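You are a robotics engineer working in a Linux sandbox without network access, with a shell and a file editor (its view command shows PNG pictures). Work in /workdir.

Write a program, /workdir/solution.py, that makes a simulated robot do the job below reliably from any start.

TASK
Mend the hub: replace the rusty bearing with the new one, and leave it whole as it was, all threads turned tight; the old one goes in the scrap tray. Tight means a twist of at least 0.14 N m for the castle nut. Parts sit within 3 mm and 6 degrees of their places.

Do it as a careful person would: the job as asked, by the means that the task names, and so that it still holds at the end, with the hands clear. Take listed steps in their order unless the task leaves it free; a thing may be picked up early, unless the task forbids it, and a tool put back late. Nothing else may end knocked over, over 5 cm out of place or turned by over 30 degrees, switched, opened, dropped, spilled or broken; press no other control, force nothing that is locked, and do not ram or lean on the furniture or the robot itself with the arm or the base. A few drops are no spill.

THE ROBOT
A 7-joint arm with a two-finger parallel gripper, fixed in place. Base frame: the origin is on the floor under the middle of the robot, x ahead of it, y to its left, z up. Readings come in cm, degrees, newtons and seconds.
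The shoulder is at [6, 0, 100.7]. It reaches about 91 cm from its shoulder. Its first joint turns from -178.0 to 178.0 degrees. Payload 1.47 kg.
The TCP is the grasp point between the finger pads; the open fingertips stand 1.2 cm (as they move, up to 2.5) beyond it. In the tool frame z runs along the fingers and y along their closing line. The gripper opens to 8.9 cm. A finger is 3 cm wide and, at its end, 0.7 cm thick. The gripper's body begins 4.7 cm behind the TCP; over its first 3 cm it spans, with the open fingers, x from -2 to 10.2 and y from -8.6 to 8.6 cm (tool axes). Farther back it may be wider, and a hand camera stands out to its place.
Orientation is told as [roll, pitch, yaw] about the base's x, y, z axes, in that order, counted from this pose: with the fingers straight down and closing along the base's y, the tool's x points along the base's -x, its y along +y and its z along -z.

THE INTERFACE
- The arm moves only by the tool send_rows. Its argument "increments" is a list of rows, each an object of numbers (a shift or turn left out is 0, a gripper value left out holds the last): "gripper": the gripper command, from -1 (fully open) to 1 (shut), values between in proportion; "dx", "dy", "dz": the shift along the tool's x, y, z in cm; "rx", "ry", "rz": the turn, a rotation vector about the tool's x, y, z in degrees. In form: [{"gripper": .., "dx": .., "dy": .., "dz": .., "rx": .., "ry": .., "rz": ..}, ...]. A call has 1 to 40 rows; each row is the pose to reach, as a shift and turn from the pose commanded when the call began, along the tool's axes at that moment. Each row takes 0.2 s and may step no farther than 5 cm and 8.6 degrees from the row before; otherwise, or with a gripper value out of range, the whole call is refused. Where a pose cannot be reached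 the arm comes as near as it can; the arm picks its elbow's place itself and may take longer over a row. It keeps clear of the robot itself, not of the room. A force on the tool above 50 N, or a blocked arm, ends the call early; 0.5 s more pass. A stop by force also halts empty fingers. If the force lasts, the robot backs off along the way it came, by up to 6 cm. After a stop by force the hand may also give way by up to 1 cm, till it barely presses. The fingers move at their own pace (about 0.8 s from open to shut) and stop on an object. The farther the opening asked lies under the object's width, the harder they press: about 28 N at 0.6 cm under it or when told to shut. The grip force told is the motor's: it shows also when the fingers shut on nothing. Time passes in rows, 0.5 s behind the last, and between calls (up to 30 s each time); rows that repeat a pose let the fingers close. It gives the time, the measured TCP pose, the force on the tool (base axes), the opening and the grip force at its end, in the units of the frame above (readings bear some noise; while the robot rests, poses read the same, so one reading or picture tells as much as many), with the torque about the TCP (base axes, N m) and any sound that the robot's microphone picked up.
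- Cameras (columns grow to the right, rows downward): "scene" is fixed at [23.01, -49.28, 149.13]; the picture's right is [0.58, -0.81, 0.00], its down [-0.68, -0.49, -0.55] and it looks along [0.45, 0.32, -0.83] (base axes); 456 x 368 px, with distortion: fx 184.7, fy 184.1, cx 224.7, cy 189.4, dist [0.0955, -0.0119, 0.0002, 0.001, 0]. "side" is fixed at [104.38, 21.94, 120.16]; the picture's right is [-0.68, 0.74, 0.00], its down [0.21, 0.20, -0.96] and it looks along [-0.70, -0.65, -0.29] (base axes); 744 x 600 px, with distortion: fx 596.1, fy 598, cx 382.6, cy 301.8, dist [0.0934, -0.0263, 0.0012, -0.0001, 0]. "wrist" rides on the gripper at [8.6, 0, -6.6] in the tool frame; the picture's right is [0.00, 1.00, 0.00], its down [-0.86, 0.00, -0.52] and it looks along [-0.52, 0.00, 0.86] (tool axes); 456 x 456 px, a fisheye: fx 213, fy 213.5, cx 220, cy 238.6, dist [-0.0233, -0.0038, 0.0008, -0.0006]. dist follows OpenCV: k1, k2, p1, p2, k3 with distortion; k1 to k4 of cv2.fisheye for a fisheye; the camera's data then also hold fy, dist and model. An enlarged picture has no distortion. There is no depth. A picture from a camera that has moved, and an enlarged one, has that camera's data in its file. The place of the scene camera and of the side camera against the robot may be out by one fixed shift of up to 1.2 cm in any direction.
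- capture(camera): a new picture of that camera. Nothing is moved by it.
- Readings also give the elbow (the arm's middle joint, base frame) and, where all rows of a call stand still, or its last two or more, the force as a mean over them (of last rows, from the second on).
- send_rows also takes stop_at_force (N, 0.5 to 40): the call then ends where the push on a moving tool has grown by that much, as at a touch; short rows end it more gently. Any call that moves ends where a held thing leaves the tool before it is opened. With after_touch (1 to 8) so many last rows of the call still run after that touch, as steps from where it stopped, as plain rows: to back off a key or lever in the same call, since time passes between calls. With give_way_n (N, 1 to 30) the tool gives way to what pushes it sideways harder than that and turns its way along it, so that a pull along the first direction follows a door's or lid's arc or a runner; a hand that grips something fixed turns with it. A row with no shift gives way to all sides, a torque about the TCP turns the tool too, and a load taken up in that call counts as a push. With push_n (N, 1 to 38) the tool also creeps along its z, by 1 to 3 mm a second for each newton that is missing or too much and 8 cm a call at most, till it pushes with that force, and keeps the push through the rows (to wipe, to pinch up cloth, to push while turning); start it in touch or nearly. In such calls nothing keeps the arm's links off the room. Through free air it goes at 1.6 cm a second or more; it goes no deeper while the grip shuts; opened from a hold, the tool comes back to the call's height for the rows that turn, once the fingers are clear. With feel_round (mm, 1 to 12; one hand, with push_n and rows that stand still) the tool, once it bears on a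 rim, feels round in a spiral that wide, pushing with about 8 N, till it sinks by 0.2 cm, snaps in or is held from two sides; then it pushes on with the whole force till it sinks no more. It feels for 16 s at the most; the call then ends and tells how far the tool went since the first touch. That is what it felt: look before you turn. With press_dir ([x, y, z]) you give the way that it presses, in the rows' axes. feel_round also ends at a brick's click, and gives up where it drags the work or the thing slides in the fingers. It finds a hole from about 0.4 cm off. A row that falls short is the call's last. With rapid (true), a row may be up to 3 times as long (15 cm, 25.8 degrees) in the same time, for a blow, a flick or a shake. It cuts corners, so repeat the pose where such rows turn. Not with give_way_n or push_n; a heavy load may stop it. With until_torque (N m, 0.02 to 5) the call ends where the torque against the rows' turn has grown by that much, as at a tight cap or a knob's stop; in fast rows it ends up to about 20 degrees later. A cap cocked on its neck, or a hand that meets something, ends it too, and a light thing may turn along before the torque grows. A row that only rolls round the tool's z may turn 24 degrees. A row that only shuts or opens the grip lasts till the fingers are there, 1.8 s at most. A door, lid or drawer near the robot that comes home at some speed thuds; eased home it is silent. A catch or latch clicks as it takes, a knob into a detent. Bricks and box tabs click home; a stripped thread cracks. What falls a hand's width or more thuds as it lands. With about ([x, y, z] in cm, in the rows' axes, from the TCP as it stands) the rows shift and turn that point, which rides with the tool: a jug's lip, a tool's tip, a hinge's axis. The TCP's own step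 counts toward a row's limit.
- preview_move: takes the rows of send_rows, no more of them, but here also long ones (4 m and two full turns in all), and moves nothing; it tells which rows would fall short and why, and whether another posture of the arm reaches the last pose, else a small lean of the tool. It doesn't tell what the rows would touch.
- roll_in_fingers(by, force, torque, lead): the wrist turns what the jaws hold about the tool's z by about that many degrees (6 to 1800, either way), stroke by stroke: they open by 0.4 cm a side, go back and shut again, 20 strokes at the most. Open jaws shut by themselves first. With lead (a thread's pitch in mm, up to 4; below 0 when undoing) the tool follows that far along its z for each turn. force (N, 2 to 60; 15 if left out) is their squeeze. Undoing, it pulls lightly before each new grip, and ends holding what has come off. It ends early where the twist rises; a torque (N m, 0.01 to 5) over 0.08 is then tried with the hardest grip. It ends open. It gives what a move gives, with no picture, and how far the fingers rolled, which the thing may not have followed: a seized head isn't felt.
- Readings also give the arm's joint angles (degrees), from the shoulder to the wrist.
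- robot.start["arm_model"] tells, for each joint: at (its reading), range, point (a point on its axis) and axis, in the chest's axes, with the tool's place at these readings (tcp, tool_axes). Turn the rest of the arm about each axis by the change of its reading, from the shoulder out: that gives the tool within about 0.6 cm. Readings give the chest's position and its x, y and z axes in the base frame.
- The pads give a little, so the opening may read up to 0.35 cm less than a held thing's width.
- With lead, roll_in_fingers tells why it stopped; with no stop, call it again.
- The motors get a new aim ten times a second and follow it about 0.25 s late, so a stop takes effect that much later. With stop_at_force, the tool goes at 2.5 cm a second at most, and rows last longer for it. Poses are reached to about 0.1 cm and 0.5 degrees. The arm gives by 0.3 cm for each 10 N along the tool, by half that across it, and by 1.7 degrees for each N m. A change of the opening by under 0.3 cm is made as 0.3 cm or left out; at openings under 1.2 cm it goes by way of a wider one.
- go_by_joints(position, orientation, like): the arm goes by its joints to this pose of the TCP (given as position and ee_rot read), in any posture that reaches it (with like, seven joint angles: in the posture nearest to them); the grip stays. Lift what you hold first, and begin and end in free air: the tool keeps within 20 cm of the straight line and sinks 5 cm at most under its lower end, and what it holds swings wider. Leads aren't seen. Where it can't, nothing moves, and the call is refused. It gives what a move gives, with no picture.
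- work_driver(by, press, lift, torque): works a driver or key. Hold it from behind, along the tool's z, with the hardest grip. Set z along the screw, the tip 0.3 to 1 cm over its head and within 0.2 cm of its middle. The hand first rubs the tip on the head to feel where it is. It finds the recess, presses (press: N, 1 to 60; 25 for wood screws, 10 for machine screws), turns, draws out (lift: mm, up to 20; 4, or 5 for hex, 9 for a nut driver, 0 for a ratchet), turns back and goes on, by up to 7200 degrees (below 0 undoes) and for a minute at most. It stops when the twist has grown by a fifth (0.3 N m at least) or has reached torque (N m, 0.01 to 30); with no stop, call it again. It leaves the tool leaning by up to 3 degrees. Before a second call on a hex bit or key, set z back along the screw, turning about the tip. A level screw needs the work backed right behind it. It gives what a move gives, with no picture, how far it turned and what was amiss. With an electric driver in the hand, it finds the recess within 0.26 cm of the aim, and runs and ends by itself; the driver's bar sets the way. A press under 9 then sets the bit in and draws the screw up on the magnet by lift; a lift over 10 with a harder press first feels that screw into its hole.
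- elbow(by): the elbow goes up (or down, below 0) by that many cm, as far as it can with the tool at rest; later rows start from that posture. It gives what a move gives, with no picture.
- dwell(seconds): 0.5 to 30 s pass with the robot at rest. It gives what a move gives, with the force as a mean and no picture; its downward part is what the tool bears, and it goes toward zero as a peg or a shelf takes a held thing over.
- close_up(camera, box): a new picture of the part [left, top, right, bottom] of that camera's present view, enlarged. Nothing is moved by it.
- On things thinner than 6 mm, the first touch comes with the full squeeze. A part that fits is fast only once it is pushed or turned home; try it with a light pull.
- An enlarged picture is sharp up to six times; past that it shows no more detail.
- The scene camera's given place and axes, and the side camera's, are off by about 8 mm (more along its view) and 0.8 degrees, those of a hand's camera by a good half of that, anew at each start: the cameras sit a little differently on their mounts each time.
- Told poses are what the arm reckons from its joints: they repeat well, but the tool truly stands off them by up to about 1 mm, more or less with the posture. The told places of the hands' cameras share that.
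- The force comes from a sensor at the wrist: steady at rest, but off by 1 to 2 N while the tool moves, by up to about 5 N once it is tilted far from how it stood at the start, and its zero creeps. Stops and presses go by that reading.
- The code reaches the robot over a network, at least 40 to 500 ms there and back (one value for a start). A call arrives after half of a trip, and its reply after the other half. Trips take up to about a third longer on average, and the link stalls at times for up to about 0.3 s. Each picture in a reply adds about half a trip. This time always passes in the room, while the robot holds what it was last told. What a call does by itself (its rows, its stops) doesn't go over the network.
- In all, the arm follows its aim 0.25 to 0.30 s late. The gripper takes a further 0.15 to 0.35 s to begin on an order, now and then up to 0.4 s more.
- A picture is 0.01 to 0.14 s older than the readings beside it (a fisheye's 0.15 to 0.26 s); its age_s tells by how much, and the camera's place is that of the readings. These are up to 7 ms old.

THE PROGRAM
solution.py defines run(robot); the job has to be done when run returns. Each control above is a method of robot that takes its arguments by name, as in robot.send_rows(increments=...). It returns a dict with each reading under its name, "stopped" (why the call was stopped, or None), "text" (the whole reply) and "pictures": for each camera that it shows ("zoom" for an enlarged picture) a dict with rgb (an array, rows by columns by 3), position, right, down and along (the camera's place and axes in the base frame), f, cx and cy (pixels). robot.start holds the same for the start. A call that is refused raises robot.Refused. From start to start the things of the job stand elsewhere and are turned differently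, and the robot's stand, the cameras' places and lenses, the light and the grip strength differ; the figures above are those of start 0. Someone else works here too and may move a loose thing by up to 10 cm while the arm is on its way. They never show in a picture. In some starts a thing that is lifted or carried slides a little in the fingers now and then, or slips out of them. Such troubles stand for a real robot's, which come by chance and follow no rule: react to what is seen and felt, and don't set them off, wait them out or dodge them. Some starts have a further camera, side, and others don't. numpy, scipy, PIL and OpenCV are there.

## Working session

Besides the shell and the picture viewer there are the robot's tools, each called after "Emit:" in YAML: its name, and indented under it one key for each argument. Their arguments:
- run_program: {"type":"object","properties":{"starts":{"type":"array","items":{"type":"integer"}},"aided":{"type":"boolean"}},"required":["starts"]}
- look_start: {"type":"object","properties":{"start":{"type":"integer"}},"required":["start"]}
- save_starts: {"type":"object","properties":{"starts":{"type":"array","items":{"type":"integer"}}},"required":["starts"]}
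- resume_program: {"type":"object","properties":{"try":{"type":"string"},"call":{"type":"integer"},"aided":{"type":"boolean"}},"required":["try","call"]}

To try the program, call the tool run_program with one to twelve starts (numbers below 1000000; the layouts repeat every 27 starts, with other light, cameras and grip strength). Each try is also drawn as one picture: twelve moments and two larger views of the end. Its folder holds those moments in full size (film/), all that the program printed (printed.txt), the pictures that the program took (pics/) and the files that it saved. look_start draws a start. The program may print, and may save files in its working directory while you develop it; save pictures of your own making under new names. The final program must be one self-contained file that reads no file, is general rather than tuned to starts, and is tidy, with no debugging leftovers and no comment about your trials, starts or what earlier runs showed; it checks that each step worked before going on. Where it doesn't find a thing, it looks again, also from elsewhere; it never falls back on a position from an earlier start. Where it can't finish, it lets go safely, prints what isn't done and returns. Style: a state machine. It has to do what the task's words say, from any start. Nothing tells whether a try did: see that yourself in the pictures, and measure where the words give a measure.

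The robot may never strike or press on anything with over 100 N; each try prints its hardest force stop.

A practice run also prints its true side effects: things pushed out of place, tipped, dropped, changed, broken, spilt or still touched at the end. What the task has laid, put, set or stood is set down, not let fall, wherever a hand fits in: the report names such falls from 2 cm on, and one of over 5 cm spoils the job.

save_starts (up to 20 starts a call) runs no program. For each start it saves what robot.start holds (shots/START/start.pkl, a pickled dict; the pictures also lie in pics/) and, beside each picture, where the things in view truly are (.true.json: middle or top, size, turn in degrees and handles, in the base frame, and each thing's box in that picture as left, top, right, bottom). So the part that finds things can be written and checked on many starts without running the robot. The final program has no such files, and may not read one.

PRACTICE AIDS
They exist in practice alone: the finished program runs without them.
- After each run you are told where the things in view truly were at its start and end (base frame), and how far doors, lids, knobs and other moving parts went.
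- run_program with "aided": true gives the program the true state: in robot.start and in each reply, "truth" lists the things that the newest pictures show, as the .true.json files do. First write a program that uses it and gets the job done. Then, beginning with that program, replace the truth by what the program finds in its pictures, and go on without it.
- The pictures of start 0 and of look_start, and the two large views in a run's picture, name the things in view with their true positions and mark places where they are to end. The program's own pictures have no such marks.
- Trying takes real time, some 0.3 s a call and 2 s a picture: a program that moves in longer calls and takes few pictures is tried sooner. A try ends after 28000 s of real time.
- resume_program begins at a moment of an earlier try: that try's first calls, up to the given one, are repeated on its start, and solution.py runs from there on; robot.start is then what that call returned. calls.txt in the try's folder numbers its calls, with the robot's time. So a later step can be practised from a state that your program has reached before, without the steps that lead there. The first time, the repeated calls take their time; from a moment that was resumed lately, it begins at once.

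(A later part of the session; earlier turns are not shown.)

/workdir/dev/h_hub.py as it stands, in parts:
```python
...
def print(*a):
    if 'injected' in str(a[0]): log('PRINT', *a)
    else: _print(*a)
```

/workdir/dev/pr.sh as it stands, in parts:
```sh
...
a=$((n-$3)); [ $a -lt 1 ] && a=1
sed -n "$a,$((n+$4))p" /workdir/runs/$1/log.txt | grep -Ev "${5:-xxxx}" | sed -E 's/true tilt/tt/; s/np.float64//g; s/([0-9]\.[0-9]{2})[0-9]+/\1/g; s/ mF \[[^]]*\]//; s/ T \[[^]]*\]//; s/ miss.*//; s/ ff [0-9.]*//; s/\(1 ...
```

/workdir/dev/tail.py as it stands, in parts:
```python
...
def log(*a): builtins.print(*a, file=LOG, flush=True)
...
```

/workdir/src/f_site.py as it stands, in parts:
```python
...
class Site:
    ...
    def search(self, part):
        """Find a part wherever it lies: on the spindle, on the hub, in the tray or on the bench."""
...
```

Emit:
run_program:
  starts: [0,1,3,5,14,21,24]
  aided: true

```text
start 0: the program ran to its end; ended at 1901 s after 1081 calls; force stops 0; side effects: none; picture: runs/040_start0/film.png
truly, at the start (base frame, cm): new bearing middle [46.5, -39.4, 74.8], turned -29.0 degrees; flanged hub body middle [62.2, -41.0, 80.6], turned -135.0 degrees; dust cap middle [62.2, -41.0, 85.5], turned -135.0 degrees; scrap top [49.9, -55.8, 74.4], turned -151.0 degrees; copper head gasket middle [63.7, -8.4, 74.1], turned -125.0 degrees
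truly, at the end (base frame, cm): new bearing middle [62.3, -41.0, 78.2], turned -30.0 degrees; flanged hub body middle [62.2, -40.9, 80.6], turned 45.0 degrees; outer bearing middle [62.2, -41.0, 84.0], turned 45.0 degrees; spindle washer middle [62.3, -41.1, 85.0], turned 123.0 degrees; toothed lock washer middle [61.9, -41.3, 86.6], turned -44.0 degrees; castle nut middle [36.9, -53.2, 74.8], turned -135.0 degrees; dust cap middle [32.3, -46.0, 76.2], turned -128.0 degrees; rusty bearing middle [48.7, -56.5, 75.2], turned -77.0 degrees; scrap top [49.9, -55.8, 74.4], turned -151.0 degrees; finned cylinder middle [36.8, -29.7, 77.3], turned -45.0 degrees; copper head gasket middle [63.7, -8.4, 74.1], turned -125.0 degrees
DROP hub from h 13.0 r 8.6 went [-0.37 -0.43  3.8 ] tilt 17 t 424.2
Trouble with putting the outer bearing and the washers back: the fingers did not close on the toothed washer
Trouble with putting the outer bearing and the washers back: the fingers did not close on the toothed washer
Trouble with putting the outer bearing and the washers back: the fingers did not close on the toothed washer
Trouble with putting the outer bearing and the washers back: the fingers did not close on the toothed washer
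Trouble with putting the outer bearing and the washers back: the part slipped out of the fingers
Trouble with putting the outer bearing and the washers back: the toothed washer was not found
Trouble with putting the outer bearing and the washers back: the toothed washer was not found
Trouble with putting the outer bearing and the washers back: the toothed washer was not found
Trouble with putting the outer bearing and the washers back: the toothed washer was not found
Trouble with putting the outer bearing and the washers back: the toothed washer was not found
Trouble with putting the outer bearing and the washers back: the toothed washer was not found
Trouble with putting the outer bearing and the washers back: the toothed washer was not found
Not done: putting the outer bearing and the washers back; putting the castle nut back; tightening the castle nut; pressing the dust cap on

start 1: the program ran to its end; ended at 788 s after 367 calls; force stops 0; side effects: none; picture: runs/040_start1/film.png
truly, at the start (base frame, cm): new bearing middle [47.9, 24.8, 74.8], turned -8.0 degrees; flanged hub body middle [63.0, 25.0, 80.6], turned -90.0 degrees; dust cap middle [63.0, 25.0, 85.5], turned -90.0 degrees; scrap top [59.1, 4.2, 74.4], turned -163.0 degrees; copper head gasket middle [41.0, 49.0, 74.1], turned -80.0 degrees
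truly, at the end (base frame, cm): new bearing middle [47.9, 24.8, 74.8], turned -8.0 degrees; flanged hub body middle [64.6, 20.0, 81.0], turned -118.0 degrees; outer bearing middle [66.0, 16.6, 74.8], turned 105.0 degrees; spindle washer middle [72.5, 15.4, 74.1], turned -2.0 degrees; toothed lock washer middle [73.5, 11.8, 74.1], turned -50.0 degrees; castle nut middle [60.1, 39.0, 74.8], turned 90.0 degrees; dust cap middle [52.5, 17.5, 76.2], turned -90.0 degrees; rusty bearing middle [63.0, 25.0, 78.2], turned -90.0 degrees; scrap top [59.1, 4.2, 74.4], turned -163.0 degrees; finned cylinder middle [37.0, 15.0, 77.3], turned 0.0 degrees; copper head gasket middle [41.0, 49.0, 74.1], turned -80.0 degrees; scrap tray middle [59.1, 4.2, 75.5], turned -163.0 degrees
DROP hub from h 13.0 r 7.5 went [-0.59  2.41  7.08] tilt 69 t 404.4
Trouble with lifting the hub off: the fingers were stopped above the hub
Trouble with lifting the hub off: the fingers were stopped above the hub
Trouble with lifting the hub off: the fingers were stopped above the hub
Trouble with lifting the hub off: the fingers were stopped above the hub
Trouble with lifting the hub off: the fingers were stopped above the hub
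Trouble with lifting the hub off: the fingers were stopped above the hub
Trouble with lifting the hub off: the fingers were stopped above the hub
Trouble with lifting the hub off: the fingers were stopped above the hub
Trouble with lifting the hub off: the fingers were stopped above the hub
Trouble with lifting the hub off: the fingers were stopped above the hub
Trouble with lifting the hub off: the fingers were stopped above the hub
Not done: lifting the hub off; laying the rusty bearing in the scrap tray; seating the new bearing; putting the hub back; putting the outer bearing and the washers back; putting the castle nut back; tightening the castle nut; pressing the dust cap on

start 3: the program ran to its end; ended at 3924 s after 2021 calls; force stops 0; side effects: none; picture: runs/040_start3/film.png
truly, at the start (base frame, cm): new bearing middle [45.3, -53.9, 74.8], turned 53.0 degrees; flanged hub body middle [58.7, -44.5, 80.6], turned -135.0 degrees; dust cap middle [58.7, -44.5, 85.5], turned -135.0 degrees; scrap top [33.1, -60.2, 74.4], turned -139.0 degrees; finned cylinder middle [33.2, -33.3, 77.3], turned -45.0 degrees
truly, at the end (base frame, cm): new bearing middle [58.7, -44.6, 78.2], turned 113.0 degrees; flanged hub body middle [58.7, -44.5, 80.6], turned -135.0 degrees; outer bearing middle [50.4, -34.7, 74.8], turned 119.0 degrees; spindle washer middle [43.1, -17.9, 74.1], turned 136.0 degrees; toothed lock washer middle [43.1, -23.4, 74.1], turned 99.0 degrees; castle nut middle [42.8, -43.8, 74.8], turned -135.0 degrees; dust cap middle [35.1, -16.6, 76.2], turned -127.0 degrees; rusty bearing middle [33.4, -60.5, 75.2], turned -133.0 degrees; scrap top [33.1, -60.2, 74.4], turned -139.0 degrees; finned cylinder middle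 [33.2, -33.3, 77.3], turned -45.0 degrees; copper head gasket middle [60.1, -12.0, 74.1], turned -125.0 degrees
DROP hub from h 14.5 r 3.9 went [-9.39 17.68  3.09] tilt 180 t 407.5
Trouble with putting the outer bearing and the washers back: the fingers did not close on the outer bearing
Trouble with putting the outer bearing and the washers back: the outer bearing cannot be set upright
Trouble with putting the outer bearing and the washers back: the outer bearing does not stay where it is seen
Trouble with putting the outer bearing and the washers back: the outer bearing does not stay where it is seen
Trouble with putting the outer bearing and the washers back: the outer bearing does not stay where it is seen
Trouble with putting the outer bearing and the washers back: the outer bearing does not stay where it is seen
Trouble with putting the outer bearing and the washers back: the outer bearing does not stay where it is seen
Trouble with putting the outer bearing and the washers back: the outer bearing does not stay where it is seen
Trouble with putting the outer bearing and the washers back: the outer bearing does not stay where it is seen
Trouble with putting the outer bearing and the washers back: the outer bearing does not stay where it is seen
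Trouble with putting the outer bearing and the washers back: the outer bearing does not stay where it is seen
Trouble with putting the outer bearing and the washers back: the outer bearing does not stay where it is seen
Not done: putting the outer bearing and the washers back; putting the castle nut back; tightening the castle nut; pressing the dust cap on

start 5: the program ran to its end; ended at 1213 s after 549 calls; force stops 0; side effects: none; picture: runs/040_start5/film.png
truly, at the start (base frame, cm): new bearing middle [55.9, -35.7, 74.8], turned -148.0 degrees; flanged hub body middle [65.8, -30.4, 80.6], turned -135.0 degrees; dust cap middle [65.8, -30.4, 85.5], turned -135.0 degrees; scrap top [44.4, -42.9, 74.4], turned -145.0 degrees; scrap tray middle [44.4, -42.9, 75.5], turned -145.0 degrees; finned cylinder middle [40.3, -19.1, 77.3], turned -45.0 degrees
truly, at the end (base frame, cm): new bearing middle [65.8, -30.4, 78.2], turned -102.0 degrees; flanged hub body middle [65.8, -30.4, 80.6], turned -135.0 degrees; dust cap middle [65.8, -30.4, 85.5], turned -135.0 degrees; rusty bearing middle [44.3, -43.0, 75.2], turned -135.0 degrees; scrap top [44.4, -42.9, 74.4], turned -145.0 degrees; finned cylinder middle [40.3, -19.1, 77.3], turned -45.0 degrees; copper head gasket middle [67.2, 2.2, 74.1], turned -125.0 degrees
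DROP hub from h 10.0 r 10.3 went [ 0.54 -1.28  3.27] tilt 1 t 420.2
The hub is mended.

start 14: the program ran to its end; ended at 1933 s after 922 calls; force stops 0; side effects: none; picture: runs/040_start14/film.png
truly, at the start (base frame, cm): new bearing middle [56.6, -21.2, 74.8], turned 90.0 degrees; flanged hub body middle [69.3, -26.9, 80.6], turned -135.0 degrees; dust cap middle [69.3, -26.9, 85.5], turned -135.0 degrees; scrap top [47.7, -42.9, 74.4], turned -140.0 degrees; finned cylinder middle [43.8, -15.6, 77.3], turned -45.0 degrees; scrap tray middle [47.7, -42.9, 75.5], turned -140.0 degrees
truly, at the end (base frame, cm): new bearing middle [69.3, -26.9, 78.2], turned 180.0 degrees; flanged hub body middle [69.3, -26.8, 80.6], turned -46.0 degrees; outer bearing middle [69.3, -26.8, 84.0], turned -84.0 degrees; spindle washer middle [69.2, -26.8, 85.0], turned -152.0 degrees; toothed lock washer middle [57.7, -32.3, 74.1], turned -149.0 degrees; castle nut middle [48.9, -28.4, 74.8], turned 45.0 degrees; dust cap middle [62.8, -6.8, 76.2], turned -135.0 degrees; rusty bearing middle [47.9, -43.0, 75.2], turned -135.0 degrees; scrap top [47.7, -42.9, 74.4], turned -140.0 degrees; finned cylinder middle [43.8, -15.6, 77.3], turned -45.0 degrees; copper head gasket middle [70.7, 5.7, 74.1], turned -125.0 degrees
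DROP hub from h 13.0 r 6.1 went [-1.43 -2.07  3.7 ] tilt 10 t 440.8
Trouble with lifting the hub off: something is under the hub
Trouble with putting the outer bearing and the washers back: the fingers did not close on the toothed washer
Trouble with putting the outer bearing and the washers back: the fingers did not close on the toothed washer
Trouble with putting the outer bearing and the washers back: the fingers did not close on the toothed washer
Trouble with putting the outer bearing and the washers back: the fingers did not close on the toothed washer
Trouble with putting the outer bearing and the washers back: the fingers did not close on the toothed washer
Trouble with putting the outer bearing and the washers back: the fingers did not close on the toothed washer
Trouble with putting the outer bearing and the washers back: the fingers did not close on the toothed washer
Trouble with putting the outer bearing and the washers back: the fingers did not close on the toothed washer
Trouble with putting the outer bearing and the washers back: the fingers did not close on the toothed washer
Trouble with putting the outer bearing and the washers back: the fingers did not close on the toothed washer
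Trouble with putting the outer bearing and the washers back: the part slipped out of the fingers
Trouble with putting the outer bearing and the washers back: the arm was stopped: stopped in row 1: the held thing left the tool; the commanded pose is now the measured one
Not done: putting the outer bearing and the washers back; putting the castle nut back; tightening the castle nut; pressing the dust cap on

start 21: the program ran to its end; ended at 2116 s after 1189 calls; force stops 0; side effects: none; picture: runs/040_start21/film.png
truly, at the start (base frame, cm): new bearing middle [49.0, 3.4, 74.8], turned -53.0 degrees; flanged hub body middle [63.0, 15.0, 80.6], turned -90.0 degrees; dust cap middle [63.0, 15.0, 85.5], turned -90.0 degrees; scrap top [60.7, -10.2, 74.4], turned -4.0 degrees; scrap tray middle [60.7, -10.2, 75.5], turned -4.0 degrees
truly, at the end (base frame, cm): new bearing middle [63.1, 14.9, 78.2], turned -158.0 degrees; flanged hub body middle [63.0, 14.9, 80.6], turned 180.0 degrees; outer bearing middle [63.0, 15.0, 84.0], turned 177.0 degrees; spindle washer middle [63.1, 15.0, 86.6], turned 179.0 degrees; toothed lock washer middle [63.3, 15.0, 86.7], turned 180.0 degrees; castle nut middle [63.1, 1.0, 74.8], turned 90.0 degrees; dust cap middle [47.1, 21.6, 76.2], turned -90.0 degrees; rusty bearing middle [60.8, -10.0, 75.2], turned -60.0 degrees; scrap top [60.7, -10.2, 74.4], turned -4.0 degrees; finned cylinder middle [37.0, 5.0, 77.3], turned 0.0 degrees; copper head gasket middle [41.0, 39.0, 74.1], turned -80.0 degrees
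DROP hub from h 11.6 r 10.1 went [-0.18 -1.27  3.16] tilt 0 t 416.2
Trouble with laying the rusty bearing in the scrap tray: a pose is out of reach
Trouble with putting the outer bearing and the washers back: the spindle washer was not found
Trouble with putting the outer bearing and the washers back: the spindle washer was not found
Trouble with putting the outer bearing and the washers back: the spindle washer was not found
Trouble with putting the outer bearing and the washers back: the spindle washer was not found
Trouble with putting the outer bearing and the washers back: the spindle washer was not found
Trouble with putting the outer bearing and the washers back: the spindle washer was not found
Trouble with putting the outer bearing and the washers back: the spindle washer was not found
Trouble with putting the outer bearing and the washers back: the spindle washer was not found
Trouble with putting the outer bearing and the washers back: the spindle washer was not found
Trouble with putting the outer bearing and the washers back: the spindle washer was not found
Trouble with putting the outer bearing and the washers back: the spindle washer was not found
Trouble with putting the outer bearing and the washers back: the spindle washer was not found
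Not done: putting the outer bearing and the washers back; putting the castle nut back; tightening the castle nut; pressing the dust cap on

start 24: the program ran to its end; ended at 3643 s after 1880 calls; force stops 0; side effects: th outer on the floor; picture: runs/040_start24/film.png
truly, at the start (base frame, cm): new bearing middle [51.1, -48.3, 74.8], turned -43.0 degrees; flanged hub body middle [58.7, -37.5, 80.6], turned -135.0 degrees; dust cap middle [58.7, -37.5, 85.5], turned -135.0 degrees; scrap top [35.2, -53.3, 74.4], turned -156.0 degrees; finned cylinder middle [33.2, -26.2, 77.3], turned -45.0 degrees
truly, at the end (base frame, cm): new bearing middle [58.6, -37.4, 78.2], turned -42.0 degrees; flanged hub body middle [58.6, -37.4, 80.6], turned 135.0 degrees; spindle washer middle [50.6, -22.4, 74.1], turned 174.0 degrees; toothed lock washer middle [47.9, -18.1, 74.1], turned -75.0 degrees; castle nut middle [37.4, -41.3, 74.8], turned -135.0 degrees; dust cap middle [68.3, -25.1, 76.2], turned -135.0 degrees; rusty bearing middle [35.2, -53.2, 75.2], turned -135.0 degrees; scrap top [35.2, -53.3, 74.4], turned -156.0 degrees; finned cylinder middle [33.1, -26.3, 77.3], turned -47.0 degrees; copper head gasket middle [60.1, -5.3, 74.1], turned -128.0 degrees
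DROP hub from h 14.3 r 5.8 went [-12.13  11.33   3.93] tilt 132 t 432.8
Trouble with lifting the hub off: the part slipped out of the fingers
Trouble with lifting the hub off: the part slipped out of the fingers
Trouble with lifting the hub off: the part slipped out of the fingers
Trouble with lifting the hub off: the part slipped out of the fingers
Trouble with lifting the hub off: the hub does not stay where it is seen
Trouble with putting the outer bearing and the washers back: the outer bearing was not found
Trouble with putting the outer bearing and the washers back: the outer bearing was not found
Trouble with putting the outer bearing and the washers back: the outer bearing was not found
Trouble with putting the outer bearing and the washers back: the outer bearing was not found
Trouble with putting the outer bearing and the washers back: the outer bearing was not found
Trouble with putting the outer bearing and the washers back: the outer bearing was not found
Trouble with putting the outer bearing and the washers back: the outer bearing was not found
Trouble with putting the outer bearing and the washers back: the outer bearing was not found
Trouble with putting the outer bearing and the washers back: the outer bearing was not found
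Trouble with putting the outer bearing and the washers back: the outer bearing was not found
Trouble with putting the outer bearing and the washers back: the outer bearing was not found
Trouble with putting the outer bearing and the washers back: the outer bearing was not found
Not done: putting the outer bearing and the washers back; putting the castle nut back; tightening the castle nut; pressing the dust cap on
```

```bash
cd /workdir; cat > dev/slips.py <<'E'
import glob, re, os
n = 0; rows = []
for f in sorted(glob.glob('/workdir/runs/*/log.txt')):
    L = open(f).read().splitlines()
    run = f.split('/')[-2]
    inj = any('DROP' in l for l in L)
    if not any('STATE' in l for l in L) or inj: continue
    n += 1
    done = any('is mended' in l for l in L)
    foot = None; part = None
    for i, l in enumerate(L):
        m = re.search(r'foot \[([^\]]*)\]', l)
        if m: foot = [float(x) for x in m.group(1).split()]
        m = re.search(r'> pick ([a-z ]+)', l)
        if m: part = m.group(1).strip()
        if 'PRINT' in l and 'slipped' in l:
            s = next(x for x in L[i::-1] if x.startswith('  send'))
            p = [float(x) for x in re.search(r' p \[([^\]]*)\]', s).group(1).split(',')]
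            print(run, part, l[19:45].split(':')[0], 'tcp h %.1f r %.1f' % (p[2] - 74, ((p[0]-foot[0])**2 + (p[1]-foot[1])**2)**.5), 'OK' if done else 'FAIL')
print(n, 'runs')
E
python dev/slips.py
```

```text
028_start11 new bearing seating the new bearing tcp h 10.5 r 12.3 FAIL
028_start8 castle nut unscrewing the castle nut tcp h 18.0 r 13.2 FAIL
028_start9 castle nut putting the castle nut bac tcp h 13.6 r 16.3 OK
030_start11 castle nut unscrewing the castle nut tcp h 14.8 r 11.2 OK
030_start14 dust cap taking the dust cap off tcp h 20.8 r 24.0 FAIL
030_start26 rusty bearing laying the rusty bearing i tcp h 19.5 r 28.9 OK
030_start8 castle nut putting the castle nut bac tcp h 18.1 r 8.6 OK
033_start13 hub putting the hub back tcp h 10.2 r 22.9 OK
033_start16 hub lifting the hub off tcp h 10.3 r 22.6 OK
033_start2 rusty bearing laying the rusty bearing i tcp h 14.0 r 0.9 OK
034_start23 rusty bearing laying the rusty bearing i tcp h 13.8 r 9.1 OK
038_start14 new bearing seating the new bearing tcp h 8.5 r 9.9 OK
038_start14 new bearing seating the new bearing tcp h 16.4 r 5.6 OK
038_start20 hub lifting the hub off tcp h 16.8 r 0.1 OK
039_start111 dust cap taking the dust cap off tcp h 8.4 r 22.1 OK
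51 runs
```

```bash
cd /workdir; for r in 040_start14 040_start0; do echo $r; grep -n "pick toothed washer" -A18 runs/$r/log.txt | grep -E "TOUCH|send 3 |send 2 .* p .[0-9.,-]*,7[67]|Way|fit best" | sed -E 's/ j \[[^]]*\]//; s/ T \[[^]]*\]//; s/ mF \[[^]]*\]//; s/np.float64//; s/^[0-9]*- *//; s/ miss.*//' | cut -c1-140 | head -24; done
```

```text
040_start14
< choose_way Way(heading=(324.7625540382346), tilt=0.0, spare=0.6)
fit best lock s 0.602 [ 57.26 -34.95  73.89] moved [-0.03 -0.04  0.  ] tilt 1 yaw -5 err [-0.04 -0.05 -0.11] true tilt 0 yaw -69.0 #132
send 8 3 t: 1393.2 p [57.28,-34.89,76.43] r [0.1,0.0,144.6] F [-0.1,0.2,0.9] w 3.64 ff 0.0 stopped in row 7: TOUCH 
send 2  t: 1394.5 p [57.3,-34.9,76.42] r [0.1,0.1,144.6] F [-0.1,-0.2,2.6] w 3.64 ff 0.1 
send 3  t: 1397.4 p [57.33,-35.02,76.68] r [-0.1,0.5,144.6] F [1.7,0.0,5.9] w 1.94 ff 0.1 
send 3  t: 1400.1 p [57.32,-34.91,76.66] r [-0.1,0.4,144.7] F [0.4,0.4,0.3] w 3.1 ff 0.1 
< choose_way Way(heading=(294.76627133305766), tilt=0.0, spare=0.6)
fit best lock s 0.647 [ 57.26 -34.9   73.89] moved [0.   0.06 0.  ] tilt 1 yaw -5 err [-0.04  0.   -0.11] true tilt 0 yaw -69.0 #134
send 8 3 t: 1436.9 p [57.31,-34.85,76.4] r [-0.3,0.0,115.2] F [-0.2,0.4,0.8] w 3.67 ff 0.2 stopped in row 7: TOUCH 
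send 2  t: 1438.2 p [57.32,-34.85,76.4] r [-0.3,0.0,115.2] F [-0.4,0.6,2.4] w 3.71 ff 0.0 
send 3  t: 1440.7 p [57.47,-34.89,76.65] r [-0.2,0.1,115.3] F [0.0,0.5,6.3] w 2.27 ff 0.1 
send 3  t: 1443.0 p [57.5,-34.86,76.68] r [-0.2,0.1,115.3] F [-0.2,0.0,0.3] w 3.53 ff 0.0 
< choose_way Way(heading=(-4.597422721232619), tilt=0.0, spare=0.6)
fit best lock s 0.622 [ 57.19 -34.91  73.89] moved [-0.06 -0.01  0.  ] tilt 1 yaw -5 err [-0.   -0.01 -0.11] true tilt 0 yaw -69.0 #136
send 8 3 t: 1476.9 p [57.17,-34.99,76.4] r [0.1,-0.1,175.0] F [-0.4,0.2,1.2] w 3.82 ff 0.1 stopped in row 6: TOUCH 
send 2  t: 1478.2 p [57.19,-35.0,76.39] r [0.1,0.0,175.0] F [-0.1,-0.3,3.1] w 3.82 ff 0.1 
send 3  t: 1484.5 p [57.29,-34.95,76.67] r [0.1,0.2,175.0] F [-0.3,1.2,7.3] w 2.3 ff 0.7 
send 3  t: 1487.2 p [57.27,-34.94,76.67] r [0.1,0.0,175.0] F [0.7,-0.2,0.4] w 3.53 ff 0.1 
< choose_way Way(heading=(265.24430829011993), tilt=0.0, spare=0.6)
fit best lock s 0.650 [ 57.19 -34.87  73.89] moved [-0.    0.04  0.  ] tilt 1 yaw -5 err [-0.01  0.03 -0.11] true tilt 0 yaw -69.0 #138
send 8 3 t: 1521.5 p [57.2,-34.79,76.41] r [-0.1,0.0,84.5] F [-0.1,-0.1,0.6] w 3.82 ff 0.3 stopped in row 7: TOUCH 
send 2  t: 1522.8 p [57.21,-34.8,76.4] r [-0.1,0.1,84.5] F [-0.1,0.0,2.3] w 3.82 ff 0.4 
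send 3  t: 1524.9 p [57.31,-34.84,76.65] r [-0.2,0.1,84.5] F [-0.5,0.7,6.6] w 2.3 ff 0.7 
send 3  t: 1527.2 p [57.28,-34.83,76.66] r [0.0,0.0,84.5] F [-0.1,0.1,-0.2] w 3.53 ff 0.0 
040_start0
< choose_way Way(heading=(319.99776514820763), tilt=0.0, spare=0.6)
fit best lock s 0.612 [ 40.74 -16.58  73.94] moved [0.01 0.03 0.  ] tilt 1 yaw 20 err [ 0.04  0.02 -0.06] true tilt 180 yaw -66.0 #111
send 8 3 t: 1113.2 p [40.78,-16.58,76.51] r [0.3,0.2,140.2] F [0.3,0.1,0.8] w 3.63 ff 0.0 stopped in row 6: TOUCH 
send 2  t: 1114.3 p [40.78,-16.58,76.5] r [0.2,0.2,140.2] F [-0.3,0.3,2.8] w 3.7 ff 0.1 
send 3  t: 1116.2 p [40.89,-16.62,76.73] r [0.1,0.3,140.3] F [-1.0,1.2,9.5] w 2.28 ff 0.1 
send 3  t: 1118.4 p [40.87,-16.61,76.75] r [0.2,0.1,140.2] F [0.4,0.5,0.3] w 3.43 ff 0.1 
< choose_way Way(heading=(350.2001498422865), tilt=0.0, spare=0.6)
fit best lock s 0.604 [ 40.77 -16.55  73.94] moved [0.04 0.02 0.  ] tilt 1 yaw 20 err [-0.03  0.05 -0.06] true tilt 180 yaw -67.0 #113
send 8 3 t: 1151.2 p [40.84,-16.55,76.5] r [0.1,0.0,169.7] F [0.1,0.5,1.0] w 3.76 ff 0.2 stopped in row 7: TOUCH 
send 2  t: 1152.4 p [40.84,-16.55,76.49] r [0.1,0.0,169.7] F [-0.6,0.4,3.2] w 3.76 ff 0.6 
send 3  t: 1154.3 p [40.99,-16.54,76.74] r [0.0,0.3,169.8] F [0.4,2.5,9.1] w 2.28 ff 1.1 
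send 3  t: 1156.4 p [40.95,-16.54,76.75] r [0.0,0.2,169.8] F [0.2,0.3,0.3] w 3.46 ff 0.1 
< choose_way Way(heading=(19.74453592958942), tilt=0.0, spare=0.6)
fit best lock s 0.632 [ 40.79 -16.57  73.94] moved [ 0.02 -0.01  0.  ] tilt 1 yaw 19 err [-0.01 -0.07 -0.06] true tilt 180 yaw -67.0 #115
send 8 3 t: 1187.3 p [40.81,-16.54,76.47] r [-0.1,0.1,-161.1] F [0.1,-0.1,1.0] w 3.76 ff 0.1 stopped in row 6: TOUCH 
send 2  t: 1188.4 p [40.82,-16.54,76.46] r [0.0,0.1,-161.1] F [-0.9,0.4,3.2] w 3.76 ff 0.0 
send 3  t: 1190.7 p [40.97,-16.67,76.74] r [0.0,0.4,-161.1] F [-0.5,0.7,7.8] w 2.24 ff 0.0 
send 3  t: 1192.9 p [40.95,-16.65,76.76] r [0.0,0.4,-161.1] F [0.1,0.1,0.3] w 3.43 ff 0.0 
< choose_way Way(heading=(48.80393271096691), tilt=0.0, spare=0.6)
fit best lock s 0.639 [ 40.84 -16.56  73.94] moved [0.05 0.   0.  ] tilt 1 yaw 19 err [ 0.04 -0.06 -0.06] true tilt 180 yaw -67.0 #117
send 8 3 t: 1227.1 p [40.85,-16.52,76.48] r [-0.2,0.0,-130.5] F [-0.1,0.1,0.8] w 3.73 ff 0.0 stopped in row 6: TOUCH 
send 2  t: 1228.3 p [40.86,-16.53,76.47] r [-0.1,0.0,-130.5] F [-0.9,0.4,2.8] w 3.73 ff 0.1 
send 3  t: 1230.4 p [40.92,-16.52,76.74] r [0.3,0.1,-130.5] F [-1.5,1.3,10.4] w 2.05 ff 2.6 
send 3  t: 1232.7 p [40.91,-16.52,76.75] r [0.0,0.0,-130.5] F [0.1,-0.1,0.4] w 3.23 ff 0.1 
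```

```bash
cd /workdir; grep -E " 139[0-4]\." runs/040_start14/calls.txt; grep -E " 111[0-4]\." runs/040_start0/calls.txt
cat > solution.py <<'E'
def run(robot):
    g = lambda o: 1 - 2 * o / 8.9
    f = lambda r: '%.2f F%.1f w%.2f ff%.0f%s' % (r['position'][2], r['wrist_force'][2], r['grip_width'], r['finger_force'], ' LEFT' if 'left the' in r['text'] else '')
    send = lambda rows, **k: robot.send_rows(increments=rows, **k)
    print(f(robot.start))
    for o, press, target in ((3.7, 0.0, 2.85), (3.7, 0.15, 2.85), (3.7, 0.3, 2.85), (3.7, 0.3, 2.3), (3.7, 0.45, 2.3), (4.7, 0.0, 2.3), (4.7, 0.15, 2.3), (4.7, 0, 2.85), (4.7, 0.15, 2.85), (3.7, 0.15, 2.6), (3.7, 0.15, 2.3), (3.7, 0.15, 2.95)):
        send([dict(gripper=g(3.7))] * 2)
        send([dict(gripper=g(o), dz=-0.7)] * 3)
        a = send([dict(gripper=g(o), dz=0.15 * k) for k in range(1, 12)], stop_at_force=3)
        send([dict(gripper=g(o), dz=press)] * 2)
        b = send([dict(gripper=g(target))] * 3)
        c = send([dict(gripper=g(target), dz=-k) for k in (0.5, 1.2, 1.5, 1.5)])
        print(o, press, target, '|', f(a), '|', f(b), '|', f(c))
        send([dict(gripper=g(target), dz=0.15 * k) for k in range(1, 15)], stop_at_force=3)
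E
```

```text
677 1390.8 s send_rows
678 1393.2 s send_rows
679 1394.5 s send_rows
599 1111.3 s send_rows
600 1113.2 s send_rows
601 1114.3 s send_rows
```

Emit:
resume_program:
  try: "040_start14"
  call: 678

```text
start 14: the program ran to its end; ended at 1563 s after 84 calls; force stops 0; side effects: th lock is still touched; picture: runs/041_start14/film.png
truly, at the start (base frame, cm): new bearing middle [56.6, -21.2, 74.8], turned 90.0 degrees; flanged hub body middle [69.3, -26.9, 80.6], turned -135.0 degrees; dust cap middle [69.3, -26.9, 85.5], turned -135.0 degrees; scrap top [47.7, -42.9, 74.4], turned -140.0 degrees; finned cylinder middle [43.8, -15.6, 77.3], turned -45.0 degrees; scrap tray middle [47.7, -42.9, 75.5], turned -140.0 degrees
truly, at the end (base frame, cm): new bearing middle [69.3, -26.9, 78.2], turned -180.0 degrees; flanged hub body middle [69.3, -26.8, 80.6], turned -45.0 degrees; toothed lock washer middle [57.3, -34.8, 74.1], turned -71.0 degrees; castle nut middle [48.9, -28.4, 74.8], turned 45.0 degrees; dust cap middle [62.8, -6.8, 76.2], turned -135.0 degrees; rusty bearing middle [47.9, -43.0, 75.2], turned -135.0 degrees; scrap top [47.7, -42.9, 74.4], turned -140.0 degrees; scrap tray middle [47.7, -42.9, 75.5], turned -140.0 degrees; finned cylinder middle [43.8, -15.6, 77.3], turned -45.0 degrees; leaflet middle [86.4, -48.9, 87.3], turned -144.0 degrees; copper head gasket middle [70.7, 5.7, 74.1], turned -125.0 degrees
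76.42 F0.7 w3.64 ff0
3.7 0.0 2.85 | 76.41 F1.1 w3.64 ff0 | 76.61 F3.9 w2.84 ff0 | 77.90 F0.3 w2.84 ff0
3.7 0.15 2.85 | 76.42 F0.8 w3.64 ff0 | 76.63 F7.8 w2.77 ff4 | 77.62 F0.2 w2.59 ff0 LEFT
3.7 0.3 2.85 | 76.41 F0.6 w3.67 ff0 | 76.62 F8.4 w2.84 ff0 | 77.48 F0.3 w2.81 ff0 LEFT
3.7 0.3 2.3 | 76.39 F0.4 w3.71 ff0 | 76.66 F8.9 w2.20 ff1 | 77.50 F-0.3 w2.12 ff0 LEFT
3.7 0.45 2.3 | 76.41 F0.8 w3.71 ff0 | 76.61 F9.0 w2.27 ff0 | 77.39 F0.3 w2.23 ff0 LEFT
4.7 0.0 2.3 | 76.30 F1.2 w4.64 ff0 | 76.68 F5.6 w2.23 ff0 | 77.76 F0.3 w2.23 ff0
4.7 0.15 2.3 | 76.31 F0.7 w4.64 ff0 | 76.62 F8.2 w2.38 ff0 | 77.63 F-0.1 w2.30 ff0
4.7 0 2.85 | 76.27 F0.7 w4.72 ff0 | 76.59 F4.5 w2.95 ff0 | 77.78 F0.2 w2.92 ff0
4.7 0.15 2.85 | 76.30 F0.8 w4.72 ff0 | 76.59 F6.8 w2.88 ff2 | 77.59 F0.4 w2.84 ff0
3.7 0.15 2.6 | 76.41 F1.0 w3.71 ff0 | 76.64 F7.1 w2.63 ff1 | 77.76 F-0.3 w2.59 ff0
3.7 0.15 2.3 | 76.39 F0.7 w3.71 ff0 | 76.67 F6.7 w2.30 ff0 | 77.81 F0.3 w2.30 ff0
3.7 0.15 2.95 | 76.41 F0.9 w3.71 ff0 | 76.59 F6.6 w2.84 ff1 | 77.76 F-0.2 w2.81 ff0
```

Emit:
resume_program:
  try: "040_start0"
  call: 600

```text
start 0: the program ran to its end; ended at 1254 s after 84 calls; force stops 0; side effects: th lock is still touched; picture: runs/042_start0/film.png
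truly, at the start (base frame, cm): new bearing middle [46.5, -39.4, 74.8], turned -29.0 degrees; flanged hub body middle [62.2, -41.0, 80.6], turned -135.0 degrees; dust cap middle [62.2, -41.0, 85.5], turned -135.0 degrees; scrap top [49.9, -55.8, 74.4], turned -151.0 degrees; copper head gasket middle [63.7, -8.4, 74.1], turned -125.0 degrees
truly, at the end (base frame, cm): new bearing middle [62.2, -41.0, 78.2], turned -30.0 degrees; flanged hub body middle [62.2, -41.0, 80.6], turned 45.0 degrees; outer bearing middle [62.2, -41.0, 84.0], turned 43.0 degrees; spindle washer middle [62.3, -41.0, 86.6], turned 121.0 degrees; toothed lock washer middle [40.3, -16.3, 74.1], turned -76.0 degrees; castle nut middle [36.9, -53.2, 74.8], turned -135.0 degrees; dust cap middle [32.3, -46.0, 76.2], turned -128.0 degrees; rusty bearing middle [48.7, -56.5, 75.2], turned -77.0 degrees; scrap top [49.9, -55.8, 74.4], turned -151.0 degrees; finned cylinder middle [36.8, -29.7, 77.3], turned -45.0 degrees; copper head gasket middle [63.7, -8.4, 74.1], turned -125.0 degrees; scrap tray middle [49.9, -55.8, 75.5], turned -151.0 degrees
76.49 F0.8 w3.70 ff0
3.7 0.0 2.85 | 76.49 F0.6 w3.70 ff0 | 76.66 F4.5 w2.87 ff0 | 77.96 F0.3 w2.87 ff0
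3.7 0.15 2.85 | 76.49 F1.0 w3.63 ff0 | 76.71 F9.0 w2.44 ff1 | 77.59 F-0.1 w2.41 ff0 LEFT
3.7 0.3 2.85 | 76.47 F0.7 w3.70 ff0 | 76.54 F6.8 w3.07 ff18 | 77.72 F0.1 w3.07 ff17
3.7 0.3 2.3 | 76.48 F0.9 w3.70 ff0 | 76.51 F8.1 w3.07 ff27 | 77.69 F0.4 w3.07 ff26
3.7 0.45 2.3 | 76.48 F0.5 w3.73 ff0 | 76.52 F13.3 w3.07 ff27 | 77.52 F0.0 w3.07 ff26
4.7 0.0 2.3 | 76.37 F0.7 w4.72 ff0 | 76.55 F5.0 w3.04 ff27 | 77.87 F0.2 w3.04 ff27
4.7 0.15 2.3 | 76.37 F1.4 w4.69 ff0 | 76.55 F7.3 w3.04 ff27 | 77.76 F0.3 w3.04 ff27
4.7 0 2.85 | 76.37 F0.8 w4.69 ff0 | 76.55 F4.9 w3.04 ff18 | 77.85 F0.2 w3.04 ff17
4.7 0.15 2.85 | 76.37 F1.1 w4.72 ff0 | 76.55 F7.0 w3.04 ff18 | 77.73 F0.2 w3.04 ff18
3.7 0.15 2.6 | 76.48 F1.4 w3.73 ff0 | 76.53 F4.9 w3.04 ff18 | 77.78 F0.1 w3.04 ff18
3.7 0.15 2.3 | 76.47 F0.9 w3.73 ff0 | 76.57 F5.5 w3.04 ff25 | 77.82 F0.4 w3.04 ff25
3.7 0.15 2.95 | 76.48 F0.5 w3.70 ff0 | 76.53 F6.7 w3.04 ff9 | 77.76 F0.2 w3.04 ff9
```

```bash
cd /workdir; cat > solution.py <<'E'
def run(robot):
    g = lambda o: 1 - 2 * o / 8.9
    f = lambda r: '%.2f F%.1f w%.2f ff%.0f%s' % (r['position'][2], r['wrist_force'][2], r['grip_width'], r['finger_force'], ' LEFT' if 'left the' in r['text'] else '')
    send = lambda rows, **k: robot.send_rows(increments=rows, **k)
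    send([dict(gripper=g(3.7), dz=-0.7)] * 3)
    send([dict(gripper=g(3.7), rz=k) for k in (5, 10, 15, 15)])
    for o, press, target in ((3.7, 0.15, 2.3), (3.7, 0.0, 2.3), (3.7, 0.15, 2.7), (3.7, 0.3, 2.3), (4.7, 0.0, 2.3), (4.7, 0.15, 2.3), (3.7, 0.15, 2.3)):
        send([dict(gripper=g(3.7))] * 2)
        send([dict(gripper=g(o), dz=-0.7)] * 3)
        a = send([dict(gripper=g(o), dz=0.15 * k) for k in range(1, 16)], stop_at_force=3)
        send([dict(gripper=g(o), dz=press)] * 2)
        b = send([dict(gripper=g(target))] * 3)
        c = send([dict(gripper=g(target), dz=-k) for k in (0.5, 1.2, 1.5, 1.5)])
        print(o, press, target, '|', f(a), '|', f(b), '|', f(c))
        send([dict(gripper=g(target), dz=0.15 * k) for k in range(1, 15)], stop_at_force=3)
E
```

```text
(no output)
```

Emit:
resume_program:
  try: "040_start14"
  call: 678

```text
start 14: the program ran to its end; ended at 1496 s after 51 calls; force stops 0; side effects: th lock is still touched; picture: runs/043_start14/film.png
truly, at the start (base frame, cm): new bearing middle [56.6, -21.2, 74.8], turned 90.0 degrees; flanged hub body middle [69.3, -26.9, 80.6], turned -135.0 degrees; dust cap middle [69.3, -26.9, 85.5], turned -135.0 degrees; scrap top [47.7, -42.9, 74.4], turned -140.0 degrees; finned cylinder middle [43.8, -15.6, 77.3], turned -45.0 degrees; scrap tray middle [47.7, -42.9, 75.5], turned -140.0 degrees
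truly, at the end (base frame, cm): flanged hub body middle [69.3, -26.8, 80.6], turned -45.0 degrees; outer bearing middle [69.3, -26.9, 84.0], turned -83.0 degrees; spindle washer middle [69.2, -26.8, 85.0], turned -155.0 degrees; toothed lock washer middle [57.4, -34.8, 74.1], turned -66.0 degrees; castle nut middle [48.9, -28.4, 74.8], turned 45.0 degrees; dust cap middle [62.8, -6.8, 76.2], turned -135.0 degrees; rusty bearing middle [47.9, -43.0, 75.2], turned -135.0 degrees; scrap top [47.7, -42.9, 74.4], turned -140.0 degrees; scrap tray middle [47.7, -42.9, 75.5], turned -140.0 degrees; finned cylinder middle [43.8, -15.6, 77.3], turned -45.0 degrees; leaflet middle [86.4, -48.9, 87.3], turned -144.0 degrees; copper head gasket middle [70.7, 5.7, 74.1], turned -125.0 degrees
3.7 0.15 2.3 | 76.41 F0.4 w3.64 ff0 | 76.60 F7.3 w2.63 ff1 | 76.68 F2.2 w2.27 ff0 LEFT
3.7 0.0 2.3 | 76.44 F0.7 w3.67 ff0 | 76.66 F3.4 w2.27 ff0 | 77.95 F0.0 w2.27 ff0
3.7 0.15 2.7 | 76.43 F0.7 w3.67 ff0 | 76.65 F5.8 w2.66 ff0 | 77.77 F-0.1 w2.74 ff0
3.7 0.3 2.3 | 76.43 F0.5 w3.71 ff0 | 76.66 F8.1 w1.94 ff2 | 77.61 F0.5 w2.30 ff0
4.7 0.0 2.3 | 76.31 F0.4 w4.72 ff0 | 76.67 F5.0 w2.30 ff0 | 77.81 F0.1 w2.30 ff0
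4.7 0.15 2.3 | 76.32 F0.7 w4.72 ff0 | 76.64 F7.0 w2.30 ff0 | 77.64 F0.4 w2.30 ff0
3.7 0.15 2.3 | 76.42 F0.4 w3.71 ff0 | 76.66 F6.4 w2.30 ff0 | 77.75 F0.3 w2.30 ff0
```

```bash
cd /workdir; cat > solution.py <<'E'
def run(robot):
    g = lambda o: 1 - 2 * o / 8.9
    f = lambda r: '%.2f F%.1f w%.2f ff%.0f%s' % (r['position'][2], r['wrist_force'][2], r['grip_width'], r['finger_force'], ' LEFT' if 'left the' in r['text'] else '')
    send = lambda rows, **k: robot.send_rows(increments=rows, **k)
    for rz in (0, 15):
      send([dict(gripper=g(3.7))] * 2)
      send([dict(gripper=g(3.7), dz=-0.7)] * 3)
      send([dict(gripper=g(3.7), rz=rz * k / 3) for k in (1, 2, 3, 3)])
      send([dict(gripper=g(3.7), dz=0.15 * k) for k in range(1, 16)], stop_at_force=3)
      for press, targets in ((0.15, (3.38, 3.05)), (0.3, (3.38, 3.05, 2.72)), (0.3, (3.3, 2.98)), (0.6, (3.3, 2.98)), (0.6, (3.2, 2.88)), (0.9, (2.3,))):
        send([dict(gripper=g(3.7))] * 2)
        send([dict(gripper=g(3.7), dz=-0.7)] * 3)
        a = send([dict(gripper=g(3.7), dz=0.15 * k) for k in range(1, 16)], stop_at_force=3)
        send([dict(gripper=g(3.7), dz=press)] * 2)
        bs = [f(send([dict(gripper=g(target))] * 3)) for target in targets]
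        target = targets[-1]
        c = send([dict(gripper=g(target), dz=-k) for k in (0.5, 1.2, 1.8, 1.8)])
        print(rz, press, targets, '|', *bs, '|', f(c))
        send([dict(gripper=g(target), dz=0.15 * k) for k in range(1, 18)], stop_at_force=3)
E
```

```text
(no output)
```

Emit:
resume_program:
  try: "040_start14"
  call: 678

```text
start 14: the program ran to its end; ended at 1599 s after 104 calls; force stops 0; side effects: th lock is still touched; picture: runs/044_start14/film.png
truly, at the start (base frame, cm): new bearing middle [56.6, -21.2, 74.8], turned 90.0 degrees; flanged hub body middle [69.3, -26.9, 80.6], turned -135.0 degrees; dust cap middle [69.3, -26.9, 85.5], turned -135.0 degrees; scrap top [47.7, -42.9, 74.4], turned -140.0 degrees; finned cylinder middle [43.8, -15.6, 77.3], turned -45.0 degrees; scrap tray middle [47.7, -42.9, 75.5], turned -140.0 degrees
truly, at the end (base frame, cm): flanged hub body middle [69.3, -26.8, 80.6], turned -45.0 degrees; outer bearing middle [69.3, -26.9, 84.0], turned -83.0 degrees; spindle washer middle [69.2, -26.8, 85.0], turned -155.0 degrees; toothed lock washer middle [57.1, -34.5, 74.1], turned -72.0 degrees; castle nut middle [48.9, -28.4, 74.8], turned 45.0 degrees; dust cap middle [62.8, -6.8, 76.2], turned -135.0 degrees; rusty bearing middle [47.9, -43.0, 75.2], turned -135.0 degrees; scrap top [47.7, -42.9, 74.4], turned -140.0 degrees; scrap tray middle [47.7, -42.9, 75.5], turned -140.0 degrees; finned cylinder middle [43.8, -15.6, 77.3], turned -45.0 degrees; leaflet middle [86.4, -48.9, 87.3], turned -144.0 degrees; copper head gasket middle [70.7, 5.7, 74.1], turned -125.0 degrees
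0 0.15 (3.38, 3.05) | 76.43 F4.1 w3.28 ff1 76.56 F5.7 w3.10 ff1 | 78.10 F0.6 w3.02 ff0
0 0.3 (3.38, 3.05, 2.72) | 76.42 F4.7 w3.35 ff0 76.58 F6.2 w3.10 ff1 76.63 F7.6 w2.74 ff0 | 77.85 F0.5 w2.66 ff0
0 0.3 (3.3, 2.98) | 76.43 F5.1 w3.31 ff0 76.56 F6.9 w3.02 ff1 | 77.89 F0.2 w2.95 ff0
0 0.6 (3.3, 2.98) | 76.41 F10.2 w3.35 ff3 76.58 F2.9 w2.99 ff0 LEFT | 78.23 F0.3 w2.99 ff0
0 0.6 (3.2, 2.88) | 76.47 F10.7 w3.17 ff1 76.61 F10.2 w2.92 ff1 | 77.58 F0.2 w2.88 ff0
0 0.9 (2.3,) | 76.50 F12.3 w3.20 ff1 | 77.31 F0.3 w2.20 ff0 LEFT
15 0.15 (3.38, 3.05) | 76.44 F5.2 w3.46 ff1 76.59 F6.6 w3.13 ff1 | 78.05 F0.7 w3.10 ff0
15 0.3 (3.38, 3.05, 2.72) | 76.43 F5.6 w3.46 ff1 76.48 F5.1 w3.13 ff1 76.65 F7.5 w2.66 ff3 | 77.96 F0.3 w2.74 ff0
15 0.3 (3.3, 2.98) | 76.43 F4.9 w3.35 ff1 76.61 F5.0 w3.02 ff0 | 77.95 F0.1 w2.99 ff0
15 0.6 (3.3, 2.98) | 76.42 F10.8 w3.38 ff2 76.65 F0.2 w2.92 ff0 LEFT | 78.48 F0.3 w2.92 ff0
15 0.6 (3.2, 2.88) | 76.45 F10.8 w3.28 ff2 76.67 F0.5 w2.84 ff0 LEFT | 78.46 F0.2 w2.84 ff0
15 0.9 (2.3,) | 76.61 F13.9 w2.41 ff0 | 77.32 F0.3 w1.69 ff0 LEFT
```

```bash
cd /workdir; cat > solution.py <<'E'
import numpy as np
from scipy.spatial.transform import Rotation as R
def run(robot):
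    g = lambda o: 1 - 2 * o / 8.9
    ax = lambda r: R.from_euler('xyz', r['ee_rot'], degrees=True).as_matrix() @ np.diag([-1., 1, -1])
    f = lambda r: '%.2f F%.1f T%s w%.2f ff%.0f%s' % (r['position'][2], r['wrist_force'][2], np.round(ax(r).T @ r['wrist_torque'], 2)[:2], r['grip_width'], r['finger_force'], ' LEFT' if 'left the' in r['text'] else '')
    last = [robot.start]
    def send(rows, **k):
        last[0] = robot.send_rows(increments=rows, **k); return last[0]
    A0 = ax(robot.start); P0 = np.array([57.3, -34.92, 74.0])
    def go(p, A, o, n=4, **k):
        B = ax(last[0]); d = B.T @ (p - last[0]['position']); w = R.from_matrix(B.T @ A).as_rotvec(degrees=True)
        return send([dict(gripper=g(o), **dict(zip('dx dy dz rx ry rz'.split(), map(float, np.r_[d, w] * min(i / n, 1))))) for i in range(1, n + 2)], **k)
    send([dict(gripper=g(4), dz=-0.7)] * 3)
    for rx, ry in ((0, 0), (1.2, 0), (-1.2, 0), (0, 4), (0, -4), (0, 12), (0, -12), (0, 30), (0, -30)):
        A = A0 @ R.from_rotvec([rx, ry, 0], degrees=True).as_matrix()
        x = 0 if not ry else (1.2 if A[2, 0] < 0 else -1.2)
        low = min((A @ [s * 1.5, 0, 2.42])[2] for s in (-1, 1))
        p = P0 - A @ [x, 0, 2.42]; p[2] = 74 - low
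        go(p + [0, 0, 1], A, 4, 8)
        e = go(p + [0, 0, 1], A, 4, 1)
        a = go(p - [0, 0, 0.6], A, 4, 12, stop_at_force=3)
        a = go(np.array(a['position']) - [0, 0, 0.25], A, 4, 1)
        b = send([dict(gripper=g(2.6))] * 3)
        c = go(np.array(b['position']) + [0, 0, 1.5], A, 2.6, 3)
        print(rx, ry, f(e).split('T')[1][:13], '|', f(a), '|', f(b), '|', f(c).split(']')[1])
        go(p - [0, 0, 0.6], A, 2.6, 14, stop_at_force=3)
        send([dict(gripper=g(4))] * 2)
        go(p + [0, 0, 1], A, 4, 2)
E
```

```text
(no output)
```

Emit:
resume_program:
  try: "040_start14"
  call: 678

```text
start 14: the program ran to its end; ended at 1556 s after 82 calls; force stops 0; side effects: none; picture: runs/045_start14/film.png
truly, at the start (base frame, cm): new bearing middle [56.6, -21.2, 74.8], turned 90.0 degrees; flanged hub body middle [69.3, -26.9, 80.6], turned -135.0 degrees; dust cap middle [69.3, -26.9, 85.5], turned -135.0 degrees; scrap top [47.7, -42.9, 74.4], turned -140.0 degrees; finned cylinder middle [43.8, -15.6, 77.3], turned -45.0 degrees; scrap tray middle [47.7, -42.9, 75.5], turned -140.0 degrees
truly, at the end (base frame, cm): flanged hub body middle [69.3, -26.8, 80.6], turned -45.0 degrees; outer bearing middle [69.3, -26.9, 84.0], turned -83.0 degrees; spindle washer middle [69.2, -26.8, 85.0], turned -155.0 degrees; toothed lock washer middle [56.3, -34.2, 74.1], turned -70.0 degrees; castle nut middle [48.9, -28.4, 74.8], turned 45.0 degrees; dust cap middle [62.8, -6.8, 76.2], turned -135.0 degrees; rusty bearing middle [47.9, -43.0, 75.2], turned -135.0 degrees; scrap top [47.7, -42.9, 74.4], turned -140.0 degrees; scrap tray middle [47.7, -42.9, 75.5], turned -140.0 degrees; finned cylinder middle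 [43.8, -15.6, 77.3], turned -45.0 degrees; leaflet middle [86.4, -48.9, 87.3], turned -144.0 degrees; copper head gasket middle [70.7, 5.7, 74.1], turned -125.0 degrees
0 0 [0.01 0.02] w | 76.38 F3.3 T[-0.05 -0.02] w3.96 ff0 | 76.66 F8.1 T[-0.08 -0.01] w2.38 ff1 |  w2.63 ff0
1.2 0 [-0.11  0.  ] | 76.41 F3.0 T[-0.17 -0.03] w3.96 ff0 | 76.65 F7.4 T[-0.18 -0.06] w2.59 ff1 |  w2.56 ff0
-1.2 0 [-0.01  0.02] | 76.42 F3.0 T[-0.04 -0.07] w3.96 ff0 | 76.65 F6.3 T[ 0.05 -0.02] w2.59 ff1 |  w2.56 ff0
0 4 [-0.03 -0.05] | 76.46 F3.6 T[ 0.01 -0.11] w3.96 ff0 | 76.70 F5.6 T[-0.01 -0.04] w2.59 ff0 |  w2.59 ff0
0 -4 [-0.04 -0.06] | 76.45 F5.4 T[-0.04 -0.07] w4.00 ff0 | 76.71 F7.0 T[-0.06  0.05] w2.41 ff0 |  w2.41 ff0
0 12 [-0.02  0.07] | 76.61 F3.3 T[-0.05 -0.07] w4.03 ff0 | 76.73 F4.1 T[-0.13 -0.08] w3.02 ff16 |  w3.02 ff16
0 -12 [-0.   -0.02] | 76.59 F3.1 T[-0.09  0.03] w4.03 ff0 | 76.82 F0.5 T[-0.09 -0.01] w2.56 ff0 LEFT |  w2.56 ff0
0 30 [-0.07 -0.01] | 76.82 F2.9 T[-0.1  -0.05] w3.96 ff0 | 76.89 F5.8 T[-0.12 -0.04] w2.56 ff0 |  w2.56 ff0
0 -30 [-0.04  0.01] | 77.71 F0.5 T[-0.02  0.04] w3.96 ff0 | 77.71 F0.6 T[-0.03  0.07] w2.56 ff0 |  w2.56 ff0
```

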